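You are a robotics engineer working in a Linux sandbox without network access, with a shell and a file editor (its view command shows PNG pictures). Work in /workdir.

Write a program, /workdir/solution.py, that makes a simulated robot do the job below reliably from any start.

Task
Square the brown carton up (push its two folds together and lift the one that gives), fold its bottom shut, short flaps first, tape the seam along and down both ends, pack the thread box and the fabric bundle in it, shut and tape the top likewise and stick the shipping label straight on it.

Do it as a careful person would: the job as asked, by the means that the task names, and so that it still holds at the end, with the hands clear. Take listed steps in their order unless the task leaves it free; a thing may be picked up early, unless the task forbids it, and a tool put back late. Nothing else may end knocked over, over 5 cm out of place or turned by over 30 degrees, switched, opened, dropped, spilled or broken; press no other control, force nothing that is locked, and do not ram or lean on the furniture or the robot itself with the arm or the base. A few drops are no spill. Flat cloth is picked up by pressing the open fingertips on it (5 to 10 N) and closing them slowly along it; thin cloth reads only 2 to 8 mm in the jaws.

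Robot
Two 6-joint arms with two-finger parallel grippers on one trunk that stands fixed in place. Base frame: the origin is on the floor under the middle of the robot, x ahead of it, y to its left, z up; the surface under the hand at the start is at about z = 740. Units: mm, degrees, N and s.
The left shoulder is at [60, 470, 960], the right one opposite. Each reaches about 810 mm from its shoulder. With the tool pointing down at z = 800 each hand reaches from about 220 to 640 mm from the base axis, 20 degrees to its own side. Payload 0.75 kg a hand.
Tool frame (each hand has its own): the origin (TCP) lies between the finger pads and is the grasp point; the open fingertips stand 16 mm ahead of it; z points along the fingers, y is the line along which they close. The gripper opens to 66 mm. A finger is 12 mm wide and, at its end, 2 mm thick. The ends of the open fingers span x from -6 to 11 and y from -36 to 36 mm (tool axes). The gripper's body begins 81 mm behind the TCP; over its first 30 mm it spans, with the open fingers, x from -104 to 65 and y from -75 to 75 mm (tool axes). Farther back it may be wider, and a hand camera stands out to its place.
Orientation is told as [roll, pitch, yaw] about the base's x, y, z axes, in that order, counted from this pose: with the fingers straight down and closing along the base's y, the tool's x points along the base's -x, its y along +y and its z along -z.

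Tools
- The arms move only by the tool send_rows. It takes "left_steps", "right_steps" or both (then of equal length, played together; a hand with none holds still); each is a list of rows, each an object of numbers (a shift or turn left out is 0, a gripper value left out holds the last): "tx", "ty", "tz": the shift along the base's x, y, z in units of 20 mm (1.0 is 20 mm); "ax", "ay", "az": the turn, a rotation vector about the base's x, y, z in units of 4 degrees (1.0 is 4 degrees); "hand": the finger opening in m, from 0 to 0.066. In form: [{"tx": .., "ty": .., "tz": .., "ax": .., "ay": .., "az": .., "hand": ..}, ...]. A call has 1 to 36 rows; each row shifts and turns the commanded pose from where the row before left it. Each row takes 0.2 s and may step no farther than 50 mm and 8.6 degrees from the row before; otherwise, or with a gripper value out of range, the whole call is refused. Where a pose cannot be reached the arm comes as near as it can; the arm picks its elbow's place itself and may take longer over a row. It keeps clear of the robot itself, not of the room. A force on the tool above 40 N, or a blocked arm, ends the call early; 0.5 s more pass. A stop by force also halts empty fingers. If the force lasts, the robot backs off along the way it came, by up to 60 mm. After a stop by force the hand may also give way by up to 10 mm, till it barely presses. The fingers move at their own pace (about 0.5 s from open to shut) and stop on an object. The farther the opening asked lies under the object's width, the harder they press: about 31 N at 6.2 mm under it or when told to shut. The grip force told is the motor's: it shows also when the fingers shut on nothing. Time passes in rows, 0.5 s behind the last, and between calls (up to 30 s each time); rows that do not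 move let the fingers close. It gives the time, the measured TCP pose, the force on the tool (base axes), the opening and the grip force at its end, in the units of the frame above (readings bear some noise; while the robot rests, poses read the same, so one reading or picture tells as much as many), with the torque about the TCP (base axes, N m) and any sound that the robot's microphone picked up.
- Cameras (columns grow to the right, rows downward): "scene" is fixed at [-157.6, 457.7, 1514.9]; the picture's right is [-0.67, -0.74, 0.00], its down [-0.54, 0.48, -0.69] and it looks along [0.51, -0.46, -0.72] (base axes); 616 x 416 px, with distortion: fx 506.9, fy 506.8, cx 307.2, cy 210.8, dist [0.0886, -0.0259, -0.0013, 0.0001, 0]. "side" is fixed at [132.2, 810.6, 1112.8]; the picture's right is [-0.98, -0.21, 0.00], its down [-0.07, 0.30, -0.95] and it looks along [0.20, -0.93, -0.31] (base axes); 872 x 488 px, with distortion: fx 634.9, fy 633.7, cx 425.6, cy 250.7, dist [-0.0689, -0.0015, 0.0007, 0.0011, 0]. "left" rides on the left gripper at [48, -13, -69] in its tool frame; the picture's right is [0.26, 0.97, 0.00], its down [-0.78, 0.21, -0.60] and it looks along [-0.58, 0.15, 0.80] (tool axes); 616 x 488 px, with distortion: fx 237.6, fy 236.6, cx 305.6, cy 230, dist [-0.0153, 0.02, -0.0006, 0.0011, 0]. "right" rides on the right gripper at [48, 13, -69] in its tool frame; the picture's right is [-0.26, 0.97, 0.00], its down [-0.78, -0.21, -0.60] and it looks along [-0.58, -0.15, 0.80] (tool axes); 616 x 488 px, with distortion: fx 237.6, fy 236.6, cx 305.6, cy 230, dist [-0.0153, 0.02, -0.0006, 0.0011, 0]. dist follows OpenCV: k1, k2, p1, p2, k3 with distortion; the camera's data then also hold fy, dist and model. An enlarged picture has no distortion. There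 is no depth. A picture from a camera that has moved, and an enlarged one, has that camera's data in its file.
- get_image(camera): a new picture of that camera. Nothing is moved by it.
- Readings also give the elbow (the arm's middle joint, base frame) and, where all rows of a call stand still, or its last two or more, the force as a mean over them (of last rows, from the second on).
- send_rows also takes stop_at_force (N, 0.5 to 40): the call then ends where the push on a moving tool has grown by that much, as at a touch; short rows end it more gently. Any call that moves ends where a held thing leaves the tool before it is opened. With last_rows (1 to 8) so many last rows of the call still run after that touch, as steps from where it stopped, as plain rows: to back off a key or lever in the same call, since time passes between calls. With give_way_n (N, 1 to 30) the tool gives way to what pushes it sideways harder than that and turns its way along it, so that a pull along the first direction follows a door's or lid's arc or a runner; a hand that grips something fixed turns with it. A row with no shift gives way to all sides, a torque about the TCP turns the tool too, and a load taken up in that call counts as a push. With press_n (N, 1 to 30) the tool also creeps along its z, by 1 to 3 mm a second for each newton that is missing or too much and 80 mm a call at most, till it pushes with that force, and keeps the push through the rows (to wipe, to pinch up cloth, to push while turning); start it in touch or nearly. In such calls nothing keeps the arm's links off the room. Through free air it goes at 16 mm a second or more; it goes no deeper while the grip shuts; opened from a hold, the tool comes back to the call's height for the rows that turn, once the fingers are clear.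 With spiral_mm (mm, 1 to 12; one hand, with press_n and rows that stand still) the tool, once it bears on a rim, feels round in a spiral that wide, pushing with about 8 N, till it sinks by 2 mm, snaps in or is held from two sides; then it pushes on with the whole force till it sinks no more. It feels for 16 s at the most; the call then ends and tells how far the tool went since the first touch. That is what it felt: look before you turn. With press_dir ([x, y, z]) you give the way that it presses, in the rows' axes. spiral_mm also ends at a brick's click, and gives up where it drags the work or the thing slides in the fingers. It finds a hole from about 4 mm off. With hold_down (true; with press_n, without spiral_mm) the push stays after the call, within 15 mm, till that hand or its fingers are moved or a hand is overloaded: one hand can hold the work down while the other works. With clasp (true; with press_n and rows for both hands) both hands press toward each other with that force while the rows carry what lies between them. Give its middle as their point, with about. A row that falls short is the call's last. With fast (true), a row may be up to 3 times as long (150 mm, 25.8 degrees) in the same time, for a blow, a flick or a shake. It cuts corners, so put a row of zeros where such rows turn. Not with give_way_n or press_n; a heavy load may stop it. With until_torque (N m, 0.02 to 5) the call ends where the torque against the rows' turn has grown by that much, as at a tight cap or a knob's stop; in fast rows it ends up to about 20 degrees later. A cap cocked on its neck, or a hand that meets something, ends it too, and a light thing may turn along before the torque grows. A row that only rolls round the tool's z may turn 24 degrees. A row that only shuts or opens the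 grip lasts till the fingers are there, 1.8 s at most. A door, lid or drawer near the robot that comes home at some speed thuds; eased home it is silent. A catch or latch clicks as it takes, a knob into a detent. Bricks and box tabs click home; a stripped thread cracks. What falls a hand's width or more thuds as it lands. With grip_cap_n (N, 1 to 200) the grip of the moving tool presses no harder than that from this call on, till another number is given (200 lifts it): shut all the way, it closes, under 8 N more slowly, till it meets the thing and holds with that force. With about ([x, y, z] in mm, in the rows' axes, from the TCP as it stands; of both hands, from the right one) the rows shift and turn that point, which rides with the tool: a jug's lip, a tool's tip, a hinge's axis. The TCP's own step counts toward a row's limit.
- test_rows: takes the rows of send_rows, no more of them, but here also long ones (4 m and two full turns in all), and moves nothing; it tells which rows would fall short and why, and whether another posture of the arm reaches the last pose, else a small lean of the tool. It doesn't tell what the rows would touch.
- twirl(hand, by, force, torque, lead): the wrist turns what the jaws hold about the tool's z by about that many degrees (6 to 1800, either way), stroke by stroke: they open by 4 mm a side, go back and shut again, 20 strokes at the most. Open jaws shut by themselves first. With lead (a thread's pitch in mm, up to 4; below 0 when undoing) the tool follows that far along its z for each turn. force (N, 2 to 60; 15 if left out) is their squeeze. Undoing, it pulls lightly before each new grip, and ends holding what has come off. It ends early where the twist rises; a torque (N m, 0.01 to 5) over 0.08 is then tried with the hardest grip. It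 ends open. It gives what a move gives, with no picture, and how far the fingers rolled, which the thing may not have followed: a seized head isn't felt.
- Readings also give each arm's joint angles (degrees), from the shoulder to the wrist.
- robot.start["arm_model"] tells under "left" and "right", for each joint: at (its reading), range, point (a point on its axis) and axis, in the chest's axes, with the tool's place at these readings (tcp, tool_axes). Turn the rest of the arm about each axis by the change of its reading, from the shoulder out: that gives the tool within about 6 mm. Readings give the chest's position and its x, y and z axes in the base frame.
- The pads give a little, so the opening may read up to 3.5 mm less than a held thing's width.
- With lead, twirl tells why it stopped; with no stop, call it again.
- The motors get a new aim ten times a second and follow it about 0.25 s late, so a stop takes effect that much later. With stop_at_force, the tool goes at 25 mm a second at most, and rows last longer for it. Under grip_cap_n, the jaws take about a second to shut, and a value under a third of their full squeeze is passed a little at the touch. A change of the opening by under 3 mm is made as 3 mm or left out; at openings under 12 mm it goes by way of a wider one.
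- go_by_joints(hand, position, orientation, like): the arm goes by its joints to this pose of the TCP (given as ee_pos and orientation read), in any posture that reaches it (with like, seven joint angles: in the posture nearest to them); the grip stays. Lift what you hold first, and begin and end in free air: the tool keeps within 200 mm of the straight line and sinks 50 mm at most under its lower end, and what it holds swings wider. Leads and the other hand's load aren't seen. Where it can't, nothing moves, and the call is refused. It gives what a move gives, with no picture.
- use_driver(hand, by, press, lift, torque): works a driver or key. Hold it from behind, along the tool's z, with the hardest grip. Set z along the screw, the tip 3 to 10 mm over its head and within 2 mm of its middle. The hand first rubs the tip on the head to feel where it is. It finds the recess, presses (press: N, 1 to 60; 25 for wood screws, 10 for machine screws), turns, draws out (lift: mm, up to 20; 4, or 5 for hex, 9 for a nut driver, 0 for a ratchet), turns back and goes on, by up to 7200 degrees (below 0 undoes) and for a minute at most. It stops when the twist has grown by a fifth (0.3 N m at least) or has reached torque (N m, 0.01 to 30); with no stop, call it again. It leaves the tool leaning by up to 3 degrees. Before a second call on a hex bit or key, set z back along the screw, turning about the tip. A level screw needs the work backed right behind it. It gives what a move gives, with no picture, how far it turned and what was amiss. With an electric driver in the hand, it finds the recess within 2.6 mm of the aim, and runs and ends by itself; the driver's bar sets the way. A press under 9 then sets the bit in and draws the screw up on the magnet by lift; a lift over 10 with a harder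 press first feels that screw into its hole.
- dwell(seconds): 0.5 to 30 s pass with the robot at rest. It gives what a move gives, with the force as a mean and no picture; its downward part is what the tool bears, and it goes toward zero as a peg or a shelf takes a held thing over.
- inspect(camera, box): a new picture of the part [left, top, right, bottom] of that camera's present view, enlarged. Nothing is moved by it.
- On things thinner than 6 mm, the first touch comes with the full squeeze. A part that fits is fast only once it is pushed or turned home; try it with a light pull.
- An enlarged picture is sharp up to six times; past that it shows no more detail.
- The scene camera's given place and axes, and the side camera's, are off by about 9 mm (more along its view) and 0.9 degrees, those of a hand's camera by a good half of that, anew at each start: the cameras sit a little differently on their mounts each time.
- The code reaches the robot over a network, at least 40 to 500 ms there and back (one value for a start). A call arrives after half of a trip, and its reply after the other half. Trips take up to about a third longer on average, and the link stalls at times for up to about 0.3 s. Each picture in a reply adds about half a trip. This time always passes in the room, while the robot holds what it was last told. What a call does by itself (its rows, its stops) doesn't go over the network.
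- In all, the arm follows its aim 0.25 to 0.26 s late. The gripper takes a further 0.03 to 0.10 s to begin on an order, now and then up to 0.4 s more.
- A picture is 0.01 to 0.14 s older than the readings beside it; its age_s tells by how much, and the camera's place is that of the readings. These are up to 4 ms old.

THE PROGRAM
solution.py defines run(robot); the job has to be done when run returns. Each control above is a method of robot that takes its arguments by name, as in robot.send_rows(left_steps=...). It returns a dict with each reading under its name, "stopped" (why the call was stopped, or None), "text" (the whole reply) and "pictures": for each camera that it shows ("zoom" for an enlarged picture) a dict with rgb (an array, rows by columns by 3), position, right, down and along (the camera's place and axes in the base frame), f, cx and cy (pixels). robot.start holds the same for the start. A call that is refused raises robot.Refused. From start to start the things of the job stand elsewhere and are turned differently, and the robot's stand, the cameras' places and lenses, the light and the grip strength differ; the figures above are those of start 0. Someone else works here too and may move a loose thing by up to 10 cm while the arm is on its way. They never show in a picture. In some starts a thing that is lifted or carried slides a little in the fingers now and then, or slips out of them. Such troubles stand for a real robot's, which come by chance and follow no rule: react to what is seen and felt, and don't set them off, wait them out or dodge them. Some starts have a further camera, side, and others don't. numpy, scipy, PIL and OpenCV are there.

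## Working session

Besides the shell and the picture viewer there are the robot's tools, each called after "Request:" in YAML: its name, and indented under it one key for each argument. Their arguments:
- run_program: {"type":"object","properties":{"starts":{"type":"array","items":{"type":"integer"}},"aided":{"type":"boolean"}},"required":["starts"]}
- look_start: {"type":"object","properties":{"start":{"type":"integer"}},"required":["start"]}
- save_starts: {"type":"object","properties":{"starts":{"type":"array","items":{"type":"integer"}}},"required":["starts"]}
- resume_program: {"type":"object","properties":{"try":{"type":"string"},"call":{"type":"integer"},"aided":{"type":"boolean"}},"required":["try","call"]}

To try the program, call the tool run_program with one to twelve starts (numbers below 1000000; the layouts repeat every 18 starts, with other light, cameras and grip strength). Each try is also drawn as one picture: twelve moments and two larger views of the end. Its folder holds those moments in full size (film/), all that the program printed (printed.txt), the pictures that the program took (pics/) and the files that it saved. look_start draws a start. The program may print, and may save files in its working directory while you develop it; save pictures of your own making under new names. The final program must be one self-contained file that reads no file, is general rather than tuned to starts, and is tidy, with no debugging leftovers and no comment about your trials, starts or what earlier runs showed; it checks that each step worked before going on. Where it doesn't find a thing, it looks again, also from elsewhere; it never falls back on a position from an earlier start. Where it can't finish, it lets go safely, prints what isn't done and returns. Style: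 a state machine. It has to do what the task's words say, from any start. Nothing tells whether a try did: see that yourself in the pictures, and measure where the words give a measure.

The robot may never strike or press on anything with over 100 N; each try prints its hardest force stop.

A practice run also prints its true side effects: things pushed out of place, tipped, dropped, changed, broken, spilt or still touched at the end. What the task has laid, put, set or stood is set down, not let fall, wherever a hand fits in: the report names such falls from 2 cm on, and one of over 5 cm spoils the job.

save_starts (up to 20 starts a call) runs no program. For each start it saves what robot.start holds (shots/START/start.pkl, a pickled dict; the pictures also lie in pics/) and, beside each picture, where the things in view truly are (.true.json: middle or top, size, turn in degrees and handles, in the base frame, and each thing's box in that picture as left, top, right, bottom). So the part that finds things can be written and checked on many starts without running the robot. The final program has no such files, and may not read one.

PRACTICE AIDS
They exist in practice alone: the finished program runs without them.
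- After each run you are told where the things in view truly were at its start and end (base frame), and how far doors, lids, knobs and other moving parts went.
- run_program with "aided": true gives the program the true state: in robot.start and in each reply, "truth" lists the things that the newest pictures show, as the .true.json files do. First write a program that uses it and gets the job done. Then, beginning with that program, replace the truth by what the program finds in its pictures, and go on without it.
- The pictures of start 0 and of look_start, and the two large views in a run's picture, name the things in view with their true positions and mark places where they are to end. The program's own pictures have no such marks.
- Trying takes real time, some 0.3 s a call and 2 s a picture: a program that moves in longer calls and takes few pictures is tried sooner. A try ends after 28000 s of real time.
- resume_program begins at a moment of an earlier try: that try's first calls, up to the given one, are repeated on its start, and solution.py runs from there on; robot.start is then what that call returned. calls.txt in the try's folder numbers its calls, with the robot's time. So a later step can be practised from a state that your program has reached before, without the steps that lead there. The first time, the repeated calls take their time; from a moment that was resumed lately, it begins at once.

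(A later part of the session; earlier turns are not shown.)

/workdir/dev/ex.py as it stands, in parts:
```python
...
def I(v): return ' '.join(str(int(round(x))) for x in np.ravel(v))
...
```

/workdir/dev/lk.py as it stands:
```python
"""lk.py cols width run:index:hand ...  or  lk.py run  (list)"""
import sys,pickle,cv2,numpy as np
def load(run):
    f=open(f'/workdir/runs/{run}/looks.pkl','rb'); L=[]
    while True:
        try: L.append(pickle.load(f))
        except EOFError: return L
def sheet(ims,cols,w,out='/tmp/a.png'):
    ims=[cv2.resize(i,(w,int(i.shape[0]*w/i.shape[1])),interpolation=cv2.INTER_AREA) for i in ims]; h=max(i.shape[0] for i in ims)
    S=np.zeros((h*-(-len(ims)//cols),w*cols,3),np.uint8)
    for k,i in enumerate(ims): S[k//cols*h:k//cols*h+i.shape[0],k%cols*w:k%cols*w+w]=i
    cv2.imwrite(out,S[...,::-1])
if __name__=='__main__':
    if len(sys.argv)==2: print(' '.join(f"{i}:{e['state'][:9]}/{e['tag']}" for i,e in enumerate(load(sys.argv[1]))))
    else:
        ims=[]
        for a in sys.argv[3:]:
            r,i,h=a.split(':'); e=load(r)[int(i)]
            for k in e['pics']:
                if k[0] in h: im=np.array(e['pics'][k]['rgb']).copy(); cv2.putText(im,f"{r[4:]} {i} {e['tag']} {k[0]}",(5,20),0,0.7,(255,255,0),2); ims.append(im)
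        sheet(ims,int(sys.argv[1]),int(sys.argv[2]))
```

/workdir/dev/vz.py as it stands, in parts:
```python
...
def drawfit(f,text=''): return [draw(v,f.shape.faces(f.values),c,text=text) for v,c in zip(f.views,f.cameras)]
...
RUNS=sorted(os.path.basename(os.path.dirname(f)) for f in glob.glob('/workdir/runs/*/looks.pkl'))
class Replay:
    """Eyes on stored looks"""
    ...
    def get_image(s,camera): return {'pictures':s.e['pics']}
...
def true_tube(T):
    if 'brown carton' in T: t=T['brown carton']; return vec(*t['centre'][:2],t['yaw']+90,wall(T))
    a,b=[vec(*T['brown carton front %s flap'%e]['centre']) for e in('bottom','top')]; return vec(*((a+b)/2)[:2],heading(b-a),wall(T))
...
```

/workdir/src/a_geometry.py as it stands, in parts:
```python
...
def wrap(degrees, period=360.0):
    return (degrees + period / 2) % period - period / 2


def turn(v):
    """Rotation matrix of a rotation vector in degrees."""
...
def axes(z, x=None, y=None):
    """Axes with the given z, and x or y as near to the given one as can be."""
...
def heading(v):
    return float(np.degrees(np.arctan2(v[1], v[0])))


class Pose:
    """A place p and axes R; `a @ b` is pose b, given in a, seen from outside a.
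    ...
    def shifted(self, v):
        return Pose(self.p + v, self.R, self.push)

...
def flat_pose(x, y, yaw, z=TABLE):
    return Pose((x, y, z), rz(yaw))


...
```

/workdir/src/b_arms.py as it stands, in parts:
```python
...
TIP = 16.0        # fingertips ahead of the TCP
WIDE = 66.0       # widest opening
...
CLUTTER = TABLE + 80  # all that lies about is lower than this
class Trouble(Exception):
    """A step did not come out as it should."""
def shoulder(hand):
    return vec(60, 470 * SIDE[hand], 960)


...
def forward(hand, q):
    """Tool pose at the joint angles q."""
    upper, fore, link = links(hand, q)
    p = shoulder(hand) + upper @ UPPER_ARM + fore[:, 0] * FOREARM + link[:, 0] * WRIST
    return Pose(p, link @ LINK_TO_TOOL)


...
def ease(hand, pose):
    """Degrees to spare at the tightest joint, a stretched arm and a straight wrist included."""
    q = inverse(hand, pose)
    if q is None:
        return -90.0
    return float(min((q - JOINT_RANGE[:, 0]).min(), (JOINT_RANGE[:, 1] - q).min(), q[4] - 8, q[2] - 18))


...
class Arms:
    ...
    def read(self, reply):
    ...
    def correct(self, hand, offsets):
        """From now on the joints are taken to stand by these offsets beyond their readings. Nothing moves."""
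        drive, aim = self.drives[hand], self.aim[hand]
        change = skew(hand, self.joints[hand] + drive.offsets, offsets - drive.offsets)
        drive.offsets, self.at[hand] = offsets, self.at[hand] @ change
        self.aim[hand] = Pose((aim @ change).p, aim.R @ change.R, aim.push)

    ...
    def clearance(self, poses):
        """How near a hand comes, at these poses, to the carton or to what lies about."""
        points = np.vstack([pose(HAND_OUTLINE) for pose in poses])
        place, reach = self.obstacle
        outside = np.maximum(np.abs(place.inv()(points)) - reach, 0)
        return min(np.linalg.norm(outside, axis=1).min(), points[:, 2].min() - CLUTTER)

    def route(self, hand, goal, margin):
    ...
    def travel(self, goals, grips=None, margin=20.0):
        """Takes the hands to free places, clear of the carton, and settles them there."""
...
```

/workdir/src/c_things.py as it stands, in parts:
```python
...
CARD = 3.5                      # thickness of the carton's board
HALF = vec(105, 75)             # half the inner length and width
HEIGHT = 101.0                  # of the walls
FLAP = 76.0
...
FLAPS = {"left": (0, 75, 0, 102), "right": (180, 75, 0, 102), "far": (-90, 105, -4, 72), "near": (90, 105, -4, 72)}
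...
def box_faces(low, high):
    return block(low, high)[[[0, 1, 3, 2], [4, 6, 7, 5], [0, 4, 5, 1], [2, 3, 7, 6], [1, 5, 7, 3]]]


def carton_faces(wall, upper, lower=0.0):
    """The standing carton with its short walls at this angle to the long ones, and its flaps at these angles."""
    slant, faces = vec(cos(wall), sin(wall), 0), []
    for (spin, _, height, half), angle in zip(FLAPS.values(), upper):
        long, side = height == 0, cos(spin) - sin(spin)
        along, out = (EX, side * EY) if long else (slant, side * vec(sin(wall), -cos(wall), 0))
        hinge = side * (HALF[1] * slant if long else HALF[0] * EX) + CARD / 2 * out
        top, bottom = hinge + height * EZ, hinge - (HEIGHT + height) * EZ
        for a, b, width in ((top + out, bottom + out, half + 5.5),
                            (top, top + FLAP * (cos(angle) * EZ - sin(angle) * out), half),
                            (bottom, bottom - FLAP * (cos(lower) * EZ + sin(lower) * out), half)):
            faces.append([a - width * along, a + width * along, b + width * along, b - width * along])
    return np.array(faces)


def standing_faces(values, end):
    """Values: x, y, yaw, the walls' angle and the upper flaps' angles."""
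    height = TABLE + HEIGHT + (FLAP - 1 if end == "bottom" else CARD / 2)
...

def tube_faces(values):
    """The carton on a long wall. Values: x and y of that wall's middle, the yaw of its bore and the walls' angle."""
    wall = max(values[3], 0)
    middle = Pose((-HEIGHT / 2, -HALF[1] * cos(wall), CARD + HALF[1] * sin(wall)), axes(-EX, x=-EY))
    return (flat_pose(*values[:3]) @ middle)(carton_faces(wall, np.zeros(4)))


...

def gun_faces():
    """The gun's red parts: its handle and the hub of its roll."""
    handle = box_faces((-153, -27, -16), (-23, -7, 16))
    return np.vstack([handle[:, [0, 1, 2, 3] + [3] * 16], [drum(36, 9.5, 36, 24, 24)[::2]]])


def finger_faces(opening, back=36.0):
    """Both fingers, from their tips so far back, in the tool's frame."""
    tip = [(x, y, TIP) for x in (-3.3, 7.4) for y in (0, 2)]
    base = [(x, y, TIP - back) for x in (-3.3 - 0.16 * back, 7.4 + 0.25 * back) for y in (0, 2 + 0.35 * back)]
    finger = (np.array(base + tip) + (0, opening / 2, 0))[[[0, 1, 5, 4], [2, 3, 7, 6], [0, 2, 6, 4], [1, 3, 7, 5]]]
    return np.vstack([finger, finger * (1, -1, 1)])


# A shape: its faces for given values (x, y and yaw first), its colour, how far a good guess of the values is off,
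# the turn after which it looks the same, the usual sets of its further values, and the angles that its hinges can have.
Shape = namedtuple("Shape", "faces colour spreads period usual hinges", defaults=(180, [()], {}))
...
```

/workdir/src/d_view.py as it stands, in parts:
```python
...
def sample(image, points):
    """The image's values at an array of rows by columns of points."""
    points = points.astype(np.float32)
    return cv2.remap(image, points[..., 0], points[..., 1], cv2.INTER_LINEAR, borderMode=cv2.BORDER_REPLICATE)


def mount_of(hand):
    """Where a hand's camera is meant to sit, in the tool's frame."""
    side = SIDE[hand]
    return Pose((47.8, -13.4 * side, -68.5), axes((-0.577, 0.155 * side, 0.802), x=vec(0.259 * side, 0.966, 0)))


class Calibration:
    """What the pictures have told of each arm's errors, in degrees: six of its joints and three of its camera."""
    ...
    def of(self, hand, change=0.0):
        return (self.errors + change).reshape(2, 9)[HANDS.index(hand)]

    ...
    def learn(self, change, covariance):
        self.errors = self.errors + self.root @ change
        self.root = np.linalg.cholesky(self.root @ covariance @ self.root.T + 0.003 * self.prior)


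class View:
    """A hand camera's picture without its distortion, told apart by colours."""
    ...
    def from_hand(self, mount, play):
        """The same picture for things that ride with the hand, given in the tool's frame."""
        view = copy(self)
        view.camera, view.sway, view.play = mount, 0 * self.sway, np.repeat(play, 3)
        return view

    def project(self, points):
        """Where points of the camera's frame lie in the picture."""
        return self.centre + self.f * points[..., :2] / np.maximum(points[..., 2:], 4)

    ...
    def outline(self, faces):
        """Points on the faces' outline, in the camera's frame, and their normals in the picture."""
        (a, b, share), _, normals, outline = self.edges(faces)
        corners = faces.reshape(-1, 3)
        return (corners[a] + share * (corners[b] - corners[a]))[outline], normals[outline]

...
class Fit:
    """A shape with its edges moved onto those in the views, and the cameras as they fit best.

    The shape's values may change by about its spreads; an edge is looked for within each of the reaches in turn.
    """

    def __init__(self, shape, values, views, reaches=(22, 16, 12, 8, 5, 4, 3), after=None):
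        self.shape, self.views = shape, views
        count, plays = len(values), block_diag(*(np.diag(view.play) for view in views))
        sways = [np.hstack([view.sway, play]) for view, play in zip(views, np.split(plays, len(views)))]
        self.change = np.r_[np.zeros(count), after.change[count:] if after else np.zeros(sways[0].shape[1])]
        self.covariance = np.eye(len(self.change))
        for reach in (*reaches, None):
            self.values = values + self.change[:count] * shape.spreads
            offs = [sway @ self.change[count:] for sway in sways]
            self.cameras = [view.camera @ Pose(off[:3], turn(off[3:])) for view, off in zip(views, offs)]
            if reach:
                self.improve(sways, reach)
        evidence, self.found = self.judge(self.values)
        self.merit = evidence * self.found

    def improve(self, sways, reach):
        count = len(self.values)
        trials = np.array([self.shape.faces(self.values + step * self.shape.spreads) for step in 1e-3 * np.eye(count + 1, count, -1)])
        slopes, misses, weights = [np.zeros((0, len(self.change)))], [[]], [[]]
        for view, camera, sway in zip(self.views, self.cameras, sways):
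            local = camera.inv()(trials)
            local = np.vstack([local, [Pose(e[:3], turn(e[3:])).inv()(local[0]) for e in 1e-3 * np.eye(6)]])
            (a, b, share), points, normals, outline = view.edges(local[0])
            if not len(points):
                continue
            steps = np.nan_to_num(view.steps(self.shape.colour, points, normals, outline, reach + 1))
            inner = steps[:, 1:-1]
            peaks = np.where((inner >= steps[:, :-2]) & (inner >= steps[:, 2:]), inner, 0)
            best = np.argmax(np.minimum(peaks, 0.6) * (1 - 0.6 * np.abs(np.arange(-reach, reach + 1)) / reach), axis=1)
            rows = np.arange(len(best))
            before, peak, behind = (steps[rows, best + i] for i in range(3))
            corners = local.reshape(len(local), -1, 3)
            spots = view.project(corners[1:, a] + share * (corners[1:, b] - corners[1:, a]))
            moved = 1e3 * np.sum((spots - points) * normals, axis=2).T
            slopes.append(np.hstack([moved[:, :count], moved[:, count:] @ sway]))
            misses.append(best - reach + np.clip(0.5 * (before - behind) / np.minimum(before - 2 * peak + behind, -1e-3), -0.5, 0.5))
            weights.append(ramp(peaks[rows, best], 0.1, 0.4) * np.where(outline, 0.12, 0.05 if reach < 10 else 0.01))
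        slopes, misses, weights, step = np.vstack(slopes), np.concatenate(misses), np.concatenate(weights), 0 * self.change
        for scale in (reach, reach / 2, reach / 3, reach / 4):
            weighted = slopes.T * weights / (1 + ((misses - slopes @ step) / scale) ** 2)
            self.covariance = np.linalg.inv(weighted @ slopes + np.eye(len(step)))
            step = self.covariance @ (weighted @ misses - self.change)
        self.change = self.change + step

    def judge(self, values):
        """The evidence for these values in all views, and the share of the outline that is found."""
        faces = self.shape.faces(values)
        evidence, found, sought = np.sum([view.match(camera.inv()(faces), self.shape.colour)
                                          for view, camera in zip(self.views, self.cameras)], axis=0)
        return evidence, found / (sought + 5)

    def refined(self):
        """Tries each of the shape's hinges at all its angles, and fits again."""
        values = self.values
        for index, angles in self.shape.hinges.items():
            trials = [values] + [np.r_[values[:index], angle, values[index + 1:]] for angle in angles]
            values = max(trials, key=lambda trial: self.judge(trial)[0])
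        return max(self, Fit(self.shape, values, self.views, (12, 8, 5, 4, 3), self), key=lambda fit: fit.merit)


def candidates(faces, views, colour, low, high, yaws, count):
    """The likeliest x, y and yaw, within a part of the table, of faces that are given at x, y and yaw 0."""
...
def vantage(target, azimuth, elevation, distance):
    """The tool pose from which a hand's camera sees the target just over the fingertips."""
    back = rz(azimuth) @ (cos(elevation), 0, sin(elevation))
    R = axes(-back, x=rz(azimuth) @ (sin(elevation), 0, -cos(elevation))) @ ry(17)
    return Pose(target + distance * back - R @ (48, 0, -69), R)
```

View /tmp/a.png

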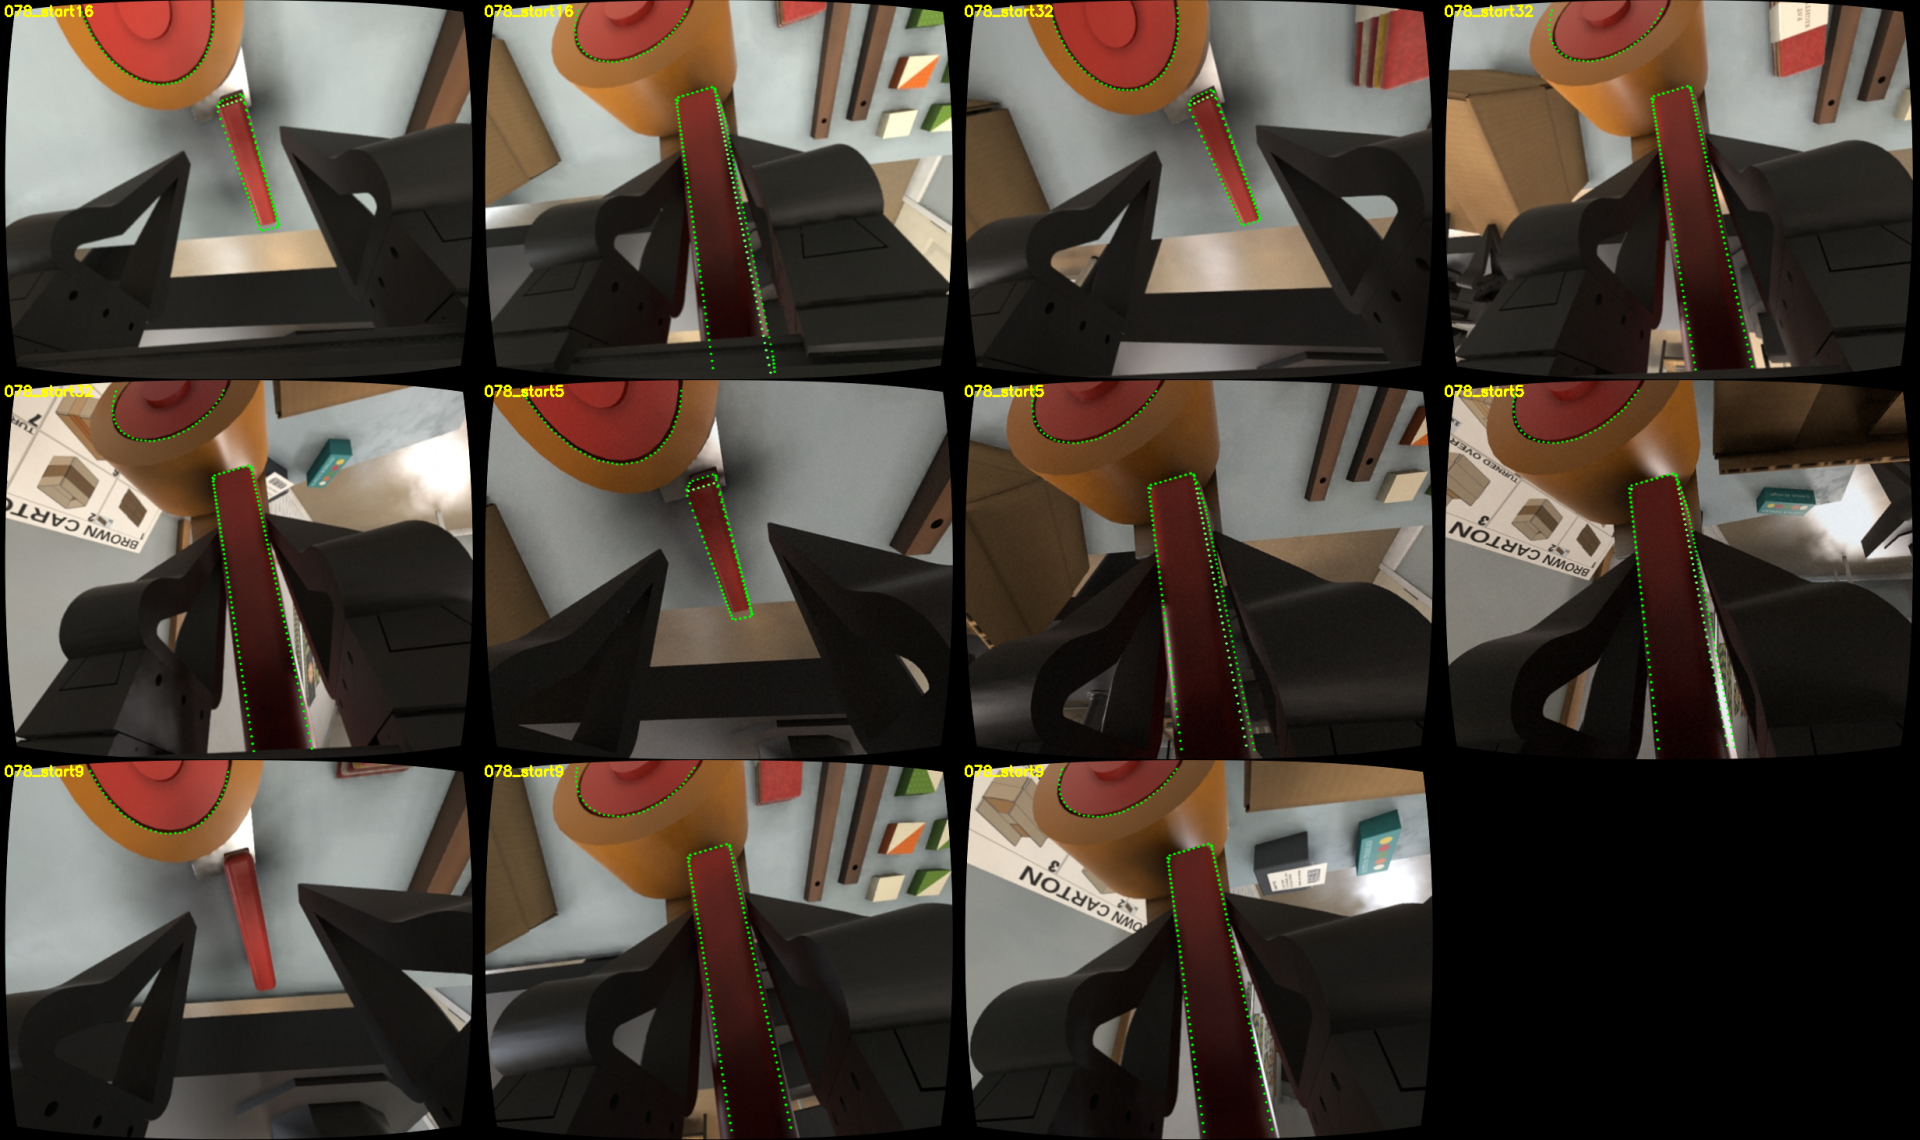

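```bash
cd /workdir; python3 - <<'E'
s=open('src/c_things.py').read()
a=s.index('def carton_faces'); b=s.index('def tube_faces')
s=s[:a]+'''def carton_faces(wall, upper, lower=0.0):
    """The standing carton with its short walls at this angle to the long ones, and its flaps at these angles."""
    slant, faces = vec(cos(wall), sin(wall), 0), []
    for (spin, _, height, half), angle in zip(FLAPS.values(), upper):
        long, side = height == 0, cos(spin) - sin(spin)
        along, out = (EX, side * EY) if long else (slant, side * vec(sin(wall), -cos(wall), 0))
        middle = side * (HALF[1] * slant if long else HALF[0] * EX) - HEIGHT / 2 * EZ
        spans = [(middle + CARD / 2 * out + HEIGHT / 2 * EZ, -HEIGHT * EZ, half + 4.5)]
        for up, bend in ((EZ, angle), (-EZ, lower)):
            root = middle + (HEIGHT / 2 + height) * up + CARD / 2 * (cos(bend) * out + sin(bend) * up)
            spans.append((root, FLAP * (cos(bend) * up - sin(bend) * out), half))
        faces += [[root - width * along, root + width * along, root + span + width * along, root + span - width * along]
                  for root, span, width in spans]
    return np.array(faces)


'''+s[b:]
a=s.index('def tube_faces'); b=s.index('def gun_faces')
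s=s[:a]+'''def lying_faces(wall):
    """The open carton on a long wall: its frame has its origin under that wall's middle and x along the bore."""
    wall = max(wall, 0)
    middle = Pose((-HEIGHT / 2, -HALF[1] * cos(wall), CARD + HALF[1] * sin(wall)), axes(-EX, x=-EY))
    return middle(carton_faces(wall, np.zeros(4)))


def tipped_faces(*flaps):
    """The carton on a short wall: its frame has its origin in its middle and x toward the taped bottom."""
    return Pose(-HEIGHT / 2 * EX, axes(-EX, x=EZ))(carton_faces(90, flaps, 90))


'''+s[b:]
a=s.index('# A shape: its faces')
s=s[:a]+'''class Shape:
    """A thing that stands on the table, told by values: its x, y and yaw, then the angles of its hinges.

    own(*angles) gives its faces in its own frame, which is at this height. The angles are mostly near one of the
    usual sets, by about their spreads; those with a range may be anywhere in it.
    """

    def __init__(self, own, height, colour, period=180, usual=((),), spreads=(), ranges=()):
        self.own, self.height, self.colour, self.period, self.usual = own, height, colour, period, usual
        self.spreads, self.ranges = vec(20, 20, 10, *spreads), dict(ranges)

    def pose(self, values):
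        return flat_pose(*values[:2], wrap(values[2] + 45, self.period) - 45, self.height)

    def faces(self, values):
        return flat_pose(*values[:3], self.height)(self.own(*values[3:]))


def standing(height, lower):
    usual = [(90, 0, 0, 0, 0), (90, -22, -32, -5, -5), (90, -22, -32, 76, 76), (90, 53, 53, 80, 80), (90, 90, 90, 90, 90)]
    return Shape(lambda wall, *flaps: carton_faces(wall, flaps, lower), height, "brown", 180, usual, (3, 10, 10, 10, 10),
                 dict.fromkeys(range(4, 8), range(-42, 91, 6)))


STANCES = {
    "lying": Shape(lying_faces, TABLE, "brown", 360, [(0,), (22,), (55,), (88,)], [12], {3: range(0, 101, 10)}),
    "bottom": standing(TABLE + FLAP - 1 + HEIGHT, 0),
    "tipped": Shape(tipped_faces, TABLE + CARD + HALF[0], "brown", 360, [(0, 0, 0, 0)], [4] * 4),
    "top": standing(TABLE + CARD + HEIGHT, 90)}
TALLEST = {"lying": 160, "bottom": 256, "tipped": 220, "top": 184}
THINGS = {
    "thread box": Shape(lambda: box_faces((-62.5, -26, 0), (62.5, 26, 44)), TABLE, "teal"),
    "fabric bundle": Shape(lambda: np.vstack([box_faces((x, -27, 31), (x + 46, 27, 38)) for x in (-65, 19)]), TABLE, "red"),
    "tape gun": Shape(gun_faces, TABLE + 29, "red", 360),
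    "label": Shape(lambda: box_faces((-57, -38, 0), (57, 38, 0))[4:], TABLE + 75, "white")}
Held = namedtuple("Held", "faces colour spreads")  # a thing that rides with a hand: its faces in the tool's frame
'''
open('src/c_things.py','w').write(s)

s=open('src/d_view.py').read()
s=s.replace("after=None):\n        self.shape, self.views = shape, views\n","after=None, trust=1.0):\n        self.shape, self.views, self.spreads = shape, views, shape.spreads / trust\n")
s=s.replace("self.change[:count] * shape.spreads","self.change[:count] * self.spreads").replace("step * self.shape.spreads","step * self.spreads")
s=s.replace("self.shape.hinges.items()","self.shape.ranges.items()")
s=s.replace("""        evidence, self.found = self.judge(self.values)
        self.merit = evidence * self.found
""","""        evidence, self.found, self.sought = self.judge(self.values)
        self.merit = evidence * self.found
""").replace("        return evidence, found / (sought + 5)\n","        return evidence, found / (sought + 5), sought\n")
s=s.replace('''"""The evidence for these values in all views, and the share of the outline that is found."""''','''"""The evidence for these values in all views, and which share is found of how many points of the outline."""''')
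s=s.replace('''    def refined(self):''','''    def in_sight(self):
        """Which share of the corners is in the picture and clear of the fingers, in the best view."""
        corners = self.shape.faces(self.values)[:, :4].reshape(1, -1, 3)
        return max(1 - sample(np.pad(view.hidden["white"], 1, constant_values=1), 1 + view.project(camera.inv()(corners))).mean()
                   for view, camera in zip(self.views, self.cameras))

    def refined(self):''')
s=s.replace("The shape's values may change by about its spreads; an edge is looked for within each of the reaches in turn.","An edge is looked for within each of the reaches in turn. The more trust, the less the given values change.")
open('src/d_view.py','w').write(s)

s=open('src/b_arms.py').read()
s=s.replace('''        outside = np.maximum(np.abs(place.inv()(points)) - reach, 0)
        return min(np.linalg.norm(outside, axis=1).min(), points[:, 2].min() - CLUTTER)
''','''        beyond = np.abs(place.inv()(points)) - reach
        distances = np.linalg.norm(np.maximum(beyond, 0), axis=1) + np.minimum(beyond.max(axis=1), 0)
        return min(distances.min(), points[:, 2].min() - CLUTTER)
''')
open('src/b_arms.py','w').write(s)
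E
cat > src/e_eyes.py <<'E'
# ---------------------------------------------------------------- looking

MIDDLE = vec(410, -15, 830)  # of the space in front of the robot
CARTON_VANTAGES = ((138, 55, 430), (160, 62, 430), (110, 50, 410), (150, 42, 420))  # azimuth, elevation, distance
SIDE_VANTAGES = (((410, 330), 175, 470), ((580, 340), 170, 430), ((330, 300), 150, 400), ((500, 200), 140, 420), ((520, 450), 195, 420))


def search(shapes, views, middle, reach):
    """The best fit of any of the shapes within reach of a place on the table."""
    fits = []
    for shape in shapes:
        yaws = np.arange(0, shape.period, 10.0)
        for usual in shape.usual:
            places = candidates(shape.faces(np.r_[0, 0, 0, usual]), views, shape.colour, middle[:2] - reach, middle[:2] + reach,
                                yaws, shape.period // 180 + 1 if usual else 8)
            fits += [Fit(shape, np.r_[place, usual], views) for place in places]
    return max((fit.refined() for fit in sorted(fits, key=lambda fit: -fit.merit)[:3]), key=lambda fit: fit.merit)


class Eyes:
    """Finds things with the hands' cameras, and learns the arms' errors from each find."""

    def __init__(self, robot, arms):
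        self.robot, self.arms, self.calibration = robot, arms, Calibration()
        self.seen = {}  # the newest fit of each thing

    def view(self, hand):
        picture = self.robot.get_image(camera=hand)["pictures"][hand]
        opening, seats = self.arms.opening[hand], self.calibration.seats[hand]
        if opening > WIDE - 2 and len(seats) < 5:
            view = View(picture, hand, opening, self.arms.joints[hand], self.calibration)
            fingers = Held(lambda _: finger_faces(opening), "black", np.zeros(0))
            fits = [Fit(fingers, np.zeros(0), [view.from_hand(mount_of(hand).shifted(shift), (6, 0.01))])
                    for shift in np.vstack([np.zeros(3), 7 * np.eye(3), -7 * np.eye(3)])]
            best = max(fits, key=lambda fit: fit.merit)
            if best.found > 0.6:
                seats.append(best.cameras[0].p)
        return View(picture, hand, opening, self.arms.joints[hand], self.calibration)

    def views_from(self, hands, target, azimuth, elevation, distance):
        self.arms.travel({h: vantage(target, SIDE[h] * azimuth, elevation, distance) for h in hands}, dict.fromkeys(hands, WIDE))
        return [self.view(h) for h in hands]

    def pose(self, name):
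        return self.seen[name].shape.pose(self.seen[name].values)

    def accept(self, name, fit):
        """Keeps a fit and what it has shown of the arms."""
        errors = slice(len(fit.values), len(fit.values) + 18)
        self.calibration.learn(fit.change[errors], fit.covariance[errors, errors])
        for hand in HANDS:
            self.arms.correct(hand, self.calibration.of(hand)[:6])
        self.seen[name] = fit
        if name == "carton":
            place = flat_pose(*fit.values[:3])
            corners = place.inv()(fit.shape.faces(fit.values)).reshape(-1, 3)
            middle = (corners.min(axis=0) + corners.max(axis=0)) * (0.5, 0.5, 0)
            self.arms.obstacle = place @ Pose(middle), corners.max(axis=0) - middle + 2
        return self.pose(name)

    def carton(self, stances, hands=HANDS):
        """Finds the carton in one of the stances, or else in any, and tells in which."""
        place = self.pose("carton").p if "carton" in self.seen else MIDDLE
        self.arms.obstacle = flat_pose(*place[:2], 0), vec(190, 215, max(TALLEST[stance] for stance in stances))
        for attempt, angles in enumerate(CARTON_VANTAGES):
            views = self.views_from(hands, MIDDLE, *angles)
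            known = "carton" in self.seen and not attempt
            fit = search([STANCES[s] for s in (stances if attempt < 2 else STANCES)], views, place, 140 if known else 230)
            if fit.found > 0.72 - 0.04 * attempt and fit.in_sight() > 0.5:
                self.accept("carton", fit)
                return next(stance for stance, shape in STANCES.items() if shape is fit.shape)
        raise Trouble("the carton is not to be seen")

    def thing(self, name, hand, closely=True):
        """Finds a thing on a hand's side of the table."""
        shape = THINGS[name]
        places = [(vec(x, SIDE[hand] * y, shape.height), azimuth, distance) for (x, y), azimuth, distance in SIDE_VANTAGES]
        if name in self.seen:
            places.insert(0, (self.pose(name).p, None, 330))
        for attempt in range(8):
            if not places:
                break
            target, azimuth, distance = places.pop(0)
            near = azimuth is None
            if near:
                azimuth = 180 + SIDE[hand] * heading(target - shoulder(hand))
                target = target - rz(SIDE[hand] * (azimuth - 180)) @ (30, 0, 0)
            if ease(hand, vantage(target, SIDE[hand] * azimuth, 60, distance)) > 0:
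                fit = search([shape], self.views_from([hand], target, azimuth, 60, distance), target, 150 if near else 300)
                if fit.found > 0.62 and fit.in_sight() > 0.7:
                    pose = self.accept(name, fit)
                    if near or not closely or np.linalg.norm(pose.p - target) < 60:
                        return pose
                    places.insert(0, (pose.p, None, 330))
                    closely = False
        raise Trouble("the %s is not to be seen" % name)

    def again(self, name, hands):
        """Looks at a thing from where the hands are. Gives its pose, or None if it is not seen near where it was."""
        last, views = self.seen[name], [self.view(h) for h in hands]
        fit = max((Fit(last.shape, last.values, views, reaches, trust=2.5) for reaches in ((12, 8, 5, 4, 3), (34, 24, 16, 10, 6, 4, 3))),
                  key=lambda fit: fit.merit)
        return self.accept(name, fit) if fit.found > 0.55 else None

    def gun_hold(self):
        """The right tool's pose in the frame of the tape gun that it holds."""
        view = self.view("right")
        held = Held(lambda v: gun_hold(v[0], (v[1], -18, v[2])).inv()(gun_faces()), "red", vec(8, 10, 5))
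        fits = [Fit(held, vec(pitch, along, 3), [view.from_hand(view.mount, (0.5, 0.3))]) for pitch in (25, 38, 50) for along in (-58, -42)]
        best = max(fits, key=lambda fit: fit.merit)
        if best.found < 0.5:
            raise Trouble("the tape gun does not sit in the hand as it should")
        return gun_hold(best.values[0], (best.values[1], -18, best.values[2]))
E
cat > /tmp/g7.py <<'E'
exec(open('/workdir/dev/vz.py').read())
ims=[]
for r in RUNS:
    L=load(r)
    if not any(e['tag']=='before' for e in L): continue
    P=Replay(); E=P.eyes
    for i,e in enumerate(L):
        if e['tag']=='tube': tv=true_tube(e['truth']); E.accept('carton',Fit(STANCES['lying'],tv,P.views(e),(30,22,16,12,8,5,4,3)))
        if e['tag']=='before':
            P.views(e); old=E.seen['carton'].values; c0=E.calibration.errors.copy(); ok=E.again('carton',HANDS); f=E.seen['carton']
            print(r,i,'err before',I(old-tv),'after',I(f.values-tv),ok and '%.2f %d'%(f.found,f.sought),'| tip change',*[I(forward(h,P.joints[h]+E.calibration.of(h)[:6])((0,0,TIP))-forward(h,P.joints[h]+c0.reshape(2,9)[k,:6])((0,0,TIP))-np.r_[(f.values-old)[:2],0])+' |' for k,h in enumerate(HANDS)])
            if not ok: ims+=drawfit(Fit(f.shape,old,P.views(e),trust=2.5),f'{r} {i}')
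if ims: sheet(ims[:8],4,480)
E
python3 /tmp/g7.py
```

```text
078_start16 7 err before 4 -1 0 0 after 5 0 1 1 0.92 171 | tip change 0 -1 2 | -7 3 -3 |
078_start32 8 err before 6 4 0 0 after 5 3 0 0 0.90 135 | tip change -1 0 -1 | -2 0 -3 |
078_start5 7 err before 0 2 -1 0 after -4 3 0 0 0.80 139 | tip change -2 -6 2 | 8 -2 4 |
078_start9 7 err before 2 -1 1 0 after 2 1 0 0 0.69 83 | tip change 4 -1 1 | -6 3 0 |
079_start1 9 err before 1 -2 0 0 after -1 -2 0 0 0.81 145 | tip change 4 1 1 | 2 4 2 |
079_start11 13 err before 3 -3 1 0 after 4 -2 1 0 0.82 138 | tip change 1 -1 1 | -2 -3 -3 |
079_start11 16 err before 3 -2 1 -2 after -4 -3 2 0 0.76 84 | tip change 7 2 0 | 6 1 -1 |
079_start11 19 err before 4 -1 1 0 after 0 -4 1 1 0.81 106 | tip change 4 3 0 | 4 3 0 |
079_start13 7 err before 0 0 0 0 after -2 0 0 0 0.88 164 | tip change 1 -2 1 | 2 -2 -3 |
079_start3 7 err before 1 1 -1 0 after -3 -3 -1 0 0.91 138 | tip change 7 7 -1 | 4 2 -3 |
079_start3 10 err before 1 1 -1 0 after 1 0 0 0 0.77 123 | tip change 0 2 -1 | -1 1 0 |
079_start3 13 err before 1 0 -1 0 after -3 -3 -1 0 0.82 120 | tip change 3 3 0 | 4 3 0 |
079_start6 7 err before 3 0 -2 0 after -1 -1 -1 1 0.86 107 | tip change 1 -1 -1 | 8 1 4 |
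079_start6 10 err before 1 -1 -1 0 after 1 -1 1 1 0.66 92 | tip change 0 0 0 | 1 1 1 |
079_start7 9 err before 1 -1 -1 0 after 1 -4 -1 0 0.90 152 | tip change -4 3 -3 | 0 4 0 |
```

```bash
cd /workdir; sed -n 60,138p dev/xl.py | grep -n "class Rec" -A22; grep -n "def log" -A10 dev/xl.py; cp -r src src_before_vision; cat runs/079_start11/log.txt | cut -c1-150 | grep -v "^ *$" | head -60
```

```text
22:class Rec:
23-    """wraps the robot, pickles every call"""
24-    def __init__(s,r):
25-        s._r=r; s.start=r.start; s.Refused=r.Refused; s._f=open('calls.pkl','wb'); s._n=0
26-        s._put('start',{},r.start)
27-    def _put(s,name,kw,o):
28-        c={k:v for k,v in o.items() if k!='pictures'}
29-        c['pictures']={k:{a:b for a,b in p.items() if a!='rgb'} for k,p in o.get('pictures',{}).items()}
30-        pickle.dump((name,kw,c),s._f); s._f.flush()
31-    def __getattr__(s,name):
32-        def f(**kw):
33-            o=getattr(s._r,name)(**kw); s._n+=1; s._put(name,kw,o)
34-            w=[str(o.get('stopped'))[:90]]*bool(o.get('stopped'))+[k[:12]+str(v)[:80] for k,v in o.items() if 'out of reach' in k or 'sound' in k or 'heard' in k]
35-            if w: print('  !!',s._n,w)
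36-            return o
37-        return f
38-def load(d):
39-    out=[]; f=open(d+'/calls.pkl','rb')
40-    while True:
41-        try: out.append(pickle.load(f))
42-        except EOFError: return out
43-def _show(s,tag=''):
44-    o=s.last; t=f"{tag}#{getattr(s.r,'_n','')}"
70:def log():
71-    sys.stdout=open('log.txt','w',buffering=1)
72-def tip2tcp(tip,R): return np.array(tip,float)-16*R[:,2]
73-def brief(o,tag=''):
74-    s=tag
75-    for t in o.get('truth',[]):
76-        n=t['name']
77-        if n=='brown carton': s+=f" C{t['centre']} yaw{t['yaw']} tilt{t['tilt']}"
78-        elif n.startswith('brown carton') and 'now' in t: s+=' '+''.join(w[0] for w in n.split()[2:])+('K' if 'back' in n else '')+f"={t['now']:.0f}"
79-    print(s)
80-import pickle
== look_at_tube # 0 t 0
   T tube 478 29 yaw -83 wall 2
== place_flat # 15 t 17
pressed#18 | l tip 520 35 751 lead -2 -1 -2 F -6 6 10 g0 | r tip 291 6 750 lead -1 0 -1 F -2 -4 14 g0
dragged#22 | l tip 378 63 753 lead -4 -1 -4 F 9 -8 1 g0 | r tip 371 -165 750 lead 2 -3 -1 F -11 -5 16 g0
== look_at_tube # 23 t 37
   T tube 377 38 yaw -3 wall 2
== place_flat # 30 t 43
pressed#33 | l tip 379 76 750 lead 0 2 -1 F 2 -3 11 g0 | r tip 366 -150 751 lead 1 -1 -2 F -3 -5 18 g0
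dragged#37 | l tip 374 62 750 lead -1 0 -1 F 6 -3 1 g0 | r tip 373 -164 751 lead 0 -4 -2 F -11 -8 17 g0
== look_at_tube # 38 t 59
   T tube 374 25 yaw 0 wall 2
== snap_open # 45 t 65
down#53 | l tip 373 147 739 lead 1 0 0 F -4 4 12 g0 | r tip 374 -242 743 lead 0 -2 0 F -7 -7 16 g0
in#62 | l tip 377 115 743 lead -3 0 -3 F -9 15 8 g0 | r tip 376 -243 747 lead -2 -1 0 F -2 -5 4 g0
snap#63 | l tip 369 100 747 lead 5 14 -9 F -3 4 -2 g0 | r tip 366 -226 761 lead 8 -17 -2 F 1 0 -7 g0
35#64 | l tip 373 107 747 lead 1 8 -9 F -6 4 -2 g0 | r tip 369 -210 833 lead 5 -6 0 F 0 0 -7 g0
70#65 | l tip 373 110 746 lead 1 6 -7 F 6 -6 -1 g0 | r tip 369 -155 882 lead 5 -7 -1 F -9 -8 0 g0
== look_at_tube # 67 t 105
   T tube 372 33 yaw 0 wall 2
== snap_open # 74 t 112
down#82 | l tip 373 156 739 lead -1 -1 0 F -3 6 14 g0 | r tip 370 -235 743 lead 2 -1 0 F -15 -12 19 g0
in#95 | l tip 377 117 743 lead -6 0 -4 F -9 20 9 g0 | r tip 377 -238 744 lead -4 2 2 F -1 -8 4 g0
snap#96 | l tip 370 102 749 lead 2 15 -10 F 2 1 -2 g0 | r tip 365 -218 759 lead 7 -17 -1 F 0 -4 -9 g0
35#97 | l tip 370 106 747 lead 2 10 -8 F -6 2 10 g0 | r tip 368 -202 831 lead 4 -7 1 F -1 0 -8 g0
70#98 | l tip 369 109 747 lead 3 8 -7 F 7 -7 -1 g0 | r tip 368 -147 879 lead 4 -7 1 F -9 -7 -1 g0
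== look_at_tube # 100 t 156
   T tube 371 54 yaw -2 wall 2
== place_flat # 107 t 163
pressed#110 | l tip 375 93 750 lead -3 1 -1 F 5 -3 10 g0 | r tip 366 -133 752 lead -1 -3 -3 F 3 1 16 g0
dragged#114 | l tip 376 64 747 lead -3 -2 2 F 5 -2 15 g0 | r tip 373 -162 753 lead 0 -6 -4 F -6 -2 1 g0
== look_at_tube # 115 t 179
   T tube 372 24 yaw 1 wall 2
== snap_open # 122 t 185
down#129 | l tip 369 149 739 lead 1 -3 0 F -7 8 18 g0 | r tip 374 -246 743 lead 2 1 0 F -8 -8 19 g0
in#138 | l tip 374 114 739 lead -4 0 1 F -8 13 6 g0 | r tip 375 -245 746 lead 1 1 2 F -2 -2 4 g0
snap#139 | l tip 376 114 739 lead -5 0 0 F 1 22 1 g0 | r tip 375 -244 756 lead 2 0 3 F 4 -23 -7 g0
35#140 | l tip 375 115 739 lead -5 -1 0 F -5 13 12 g0 | r tip 375 -215 834 lead 1 -2 0 F 0 -7 -7 g0
70#141 | l tip 371 114 739 lead -1 1 1 F 9 -4 -2 g0 | r tip 373 -157 883 lead 2 -5 -1 F -9 -10 0 g0
== look_at_tube # 143 t 224
   T tube 374 11 yaw 0 wall 13
== square_up # 150 t 231
under#158 | l tip 375 130 738 lead 1 -1 2 F -8 8 4 g0 | r tip 376 -222 780 lead 0 0 -1 F 0 -1 5 g66
86#159 | l tip 372 30 734 lead 4 0 5 F 2 -1 2 g0 | r tip 378 -165 900 lead -1 -1 -6 F -9 -10 0 g66
90#163 | l tip 372 31 731 lead 4 -1 7 F 2 0 0 g0 | r tip 375 -161 886 lead 1 4 9 F -4 -8 8 g66
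left gone#164 | l tip 376 121 902 lead 0 -1 5 F 0 0 -7 g0 | r tip 374 -160 884 lead 2 2 10 F -4 -5 7 g66
135#166 | l tip 377 120 904 lead -1 0 2 F 1 -1 -5 g0 | r tip 372 -72 845 lead 4 -1 6 F -8 -8 4 g66
== look_at_tube # 168 t 275
   T tube 376 -52 yaw 0 wall 85
== stand_tube # 175 t 281
before#178 | l tip 242 71 875 lead -1 1 2 F 0 -2 4 g66 | r tip 241 -172 877 lead 0 -3 0 F 2 -1 -9 g66
pinched#183 | l tip 289 68 850 lead -2 0 0 F 0 -10 -6 g0 | r tip 287 -170 851 lead 0 -2 -2 F 2 7 0 g2
TROUBLE missed a flap#183 | l tip 289 68 850 lead -2 0 0 F 0 -10 -6 g0 | r tip 287 -170 851 lead 0 -2 -2 F 2 7 0 g2
== look_at_tube # 190 t 305
   T tube 354 -39 yaw 12 wall 85
== stand_tube # 197 t 312
before#199 | l tip 196 53 876 lead 1 1 1 F 1 -3 4 g66 | r tip 249 -189 876 lead 0 1 1 F 1 -1 5 g66
pinched#204 | l tip 241 60 848 lead 1 0 2 F 0 -10 -5 g0 | r tip 293 -176 848 lead -1 1 1 F 4 6 -4 g2
TROUBLE missed a flap#204 | l tip 241 60 848 lead 1 0 2 F 0 -10 -5 g0 | r tip 293 -176 848 lead -1 1 1 F 4 6 -4 g2
== look_at_tube # 210 t 333
```

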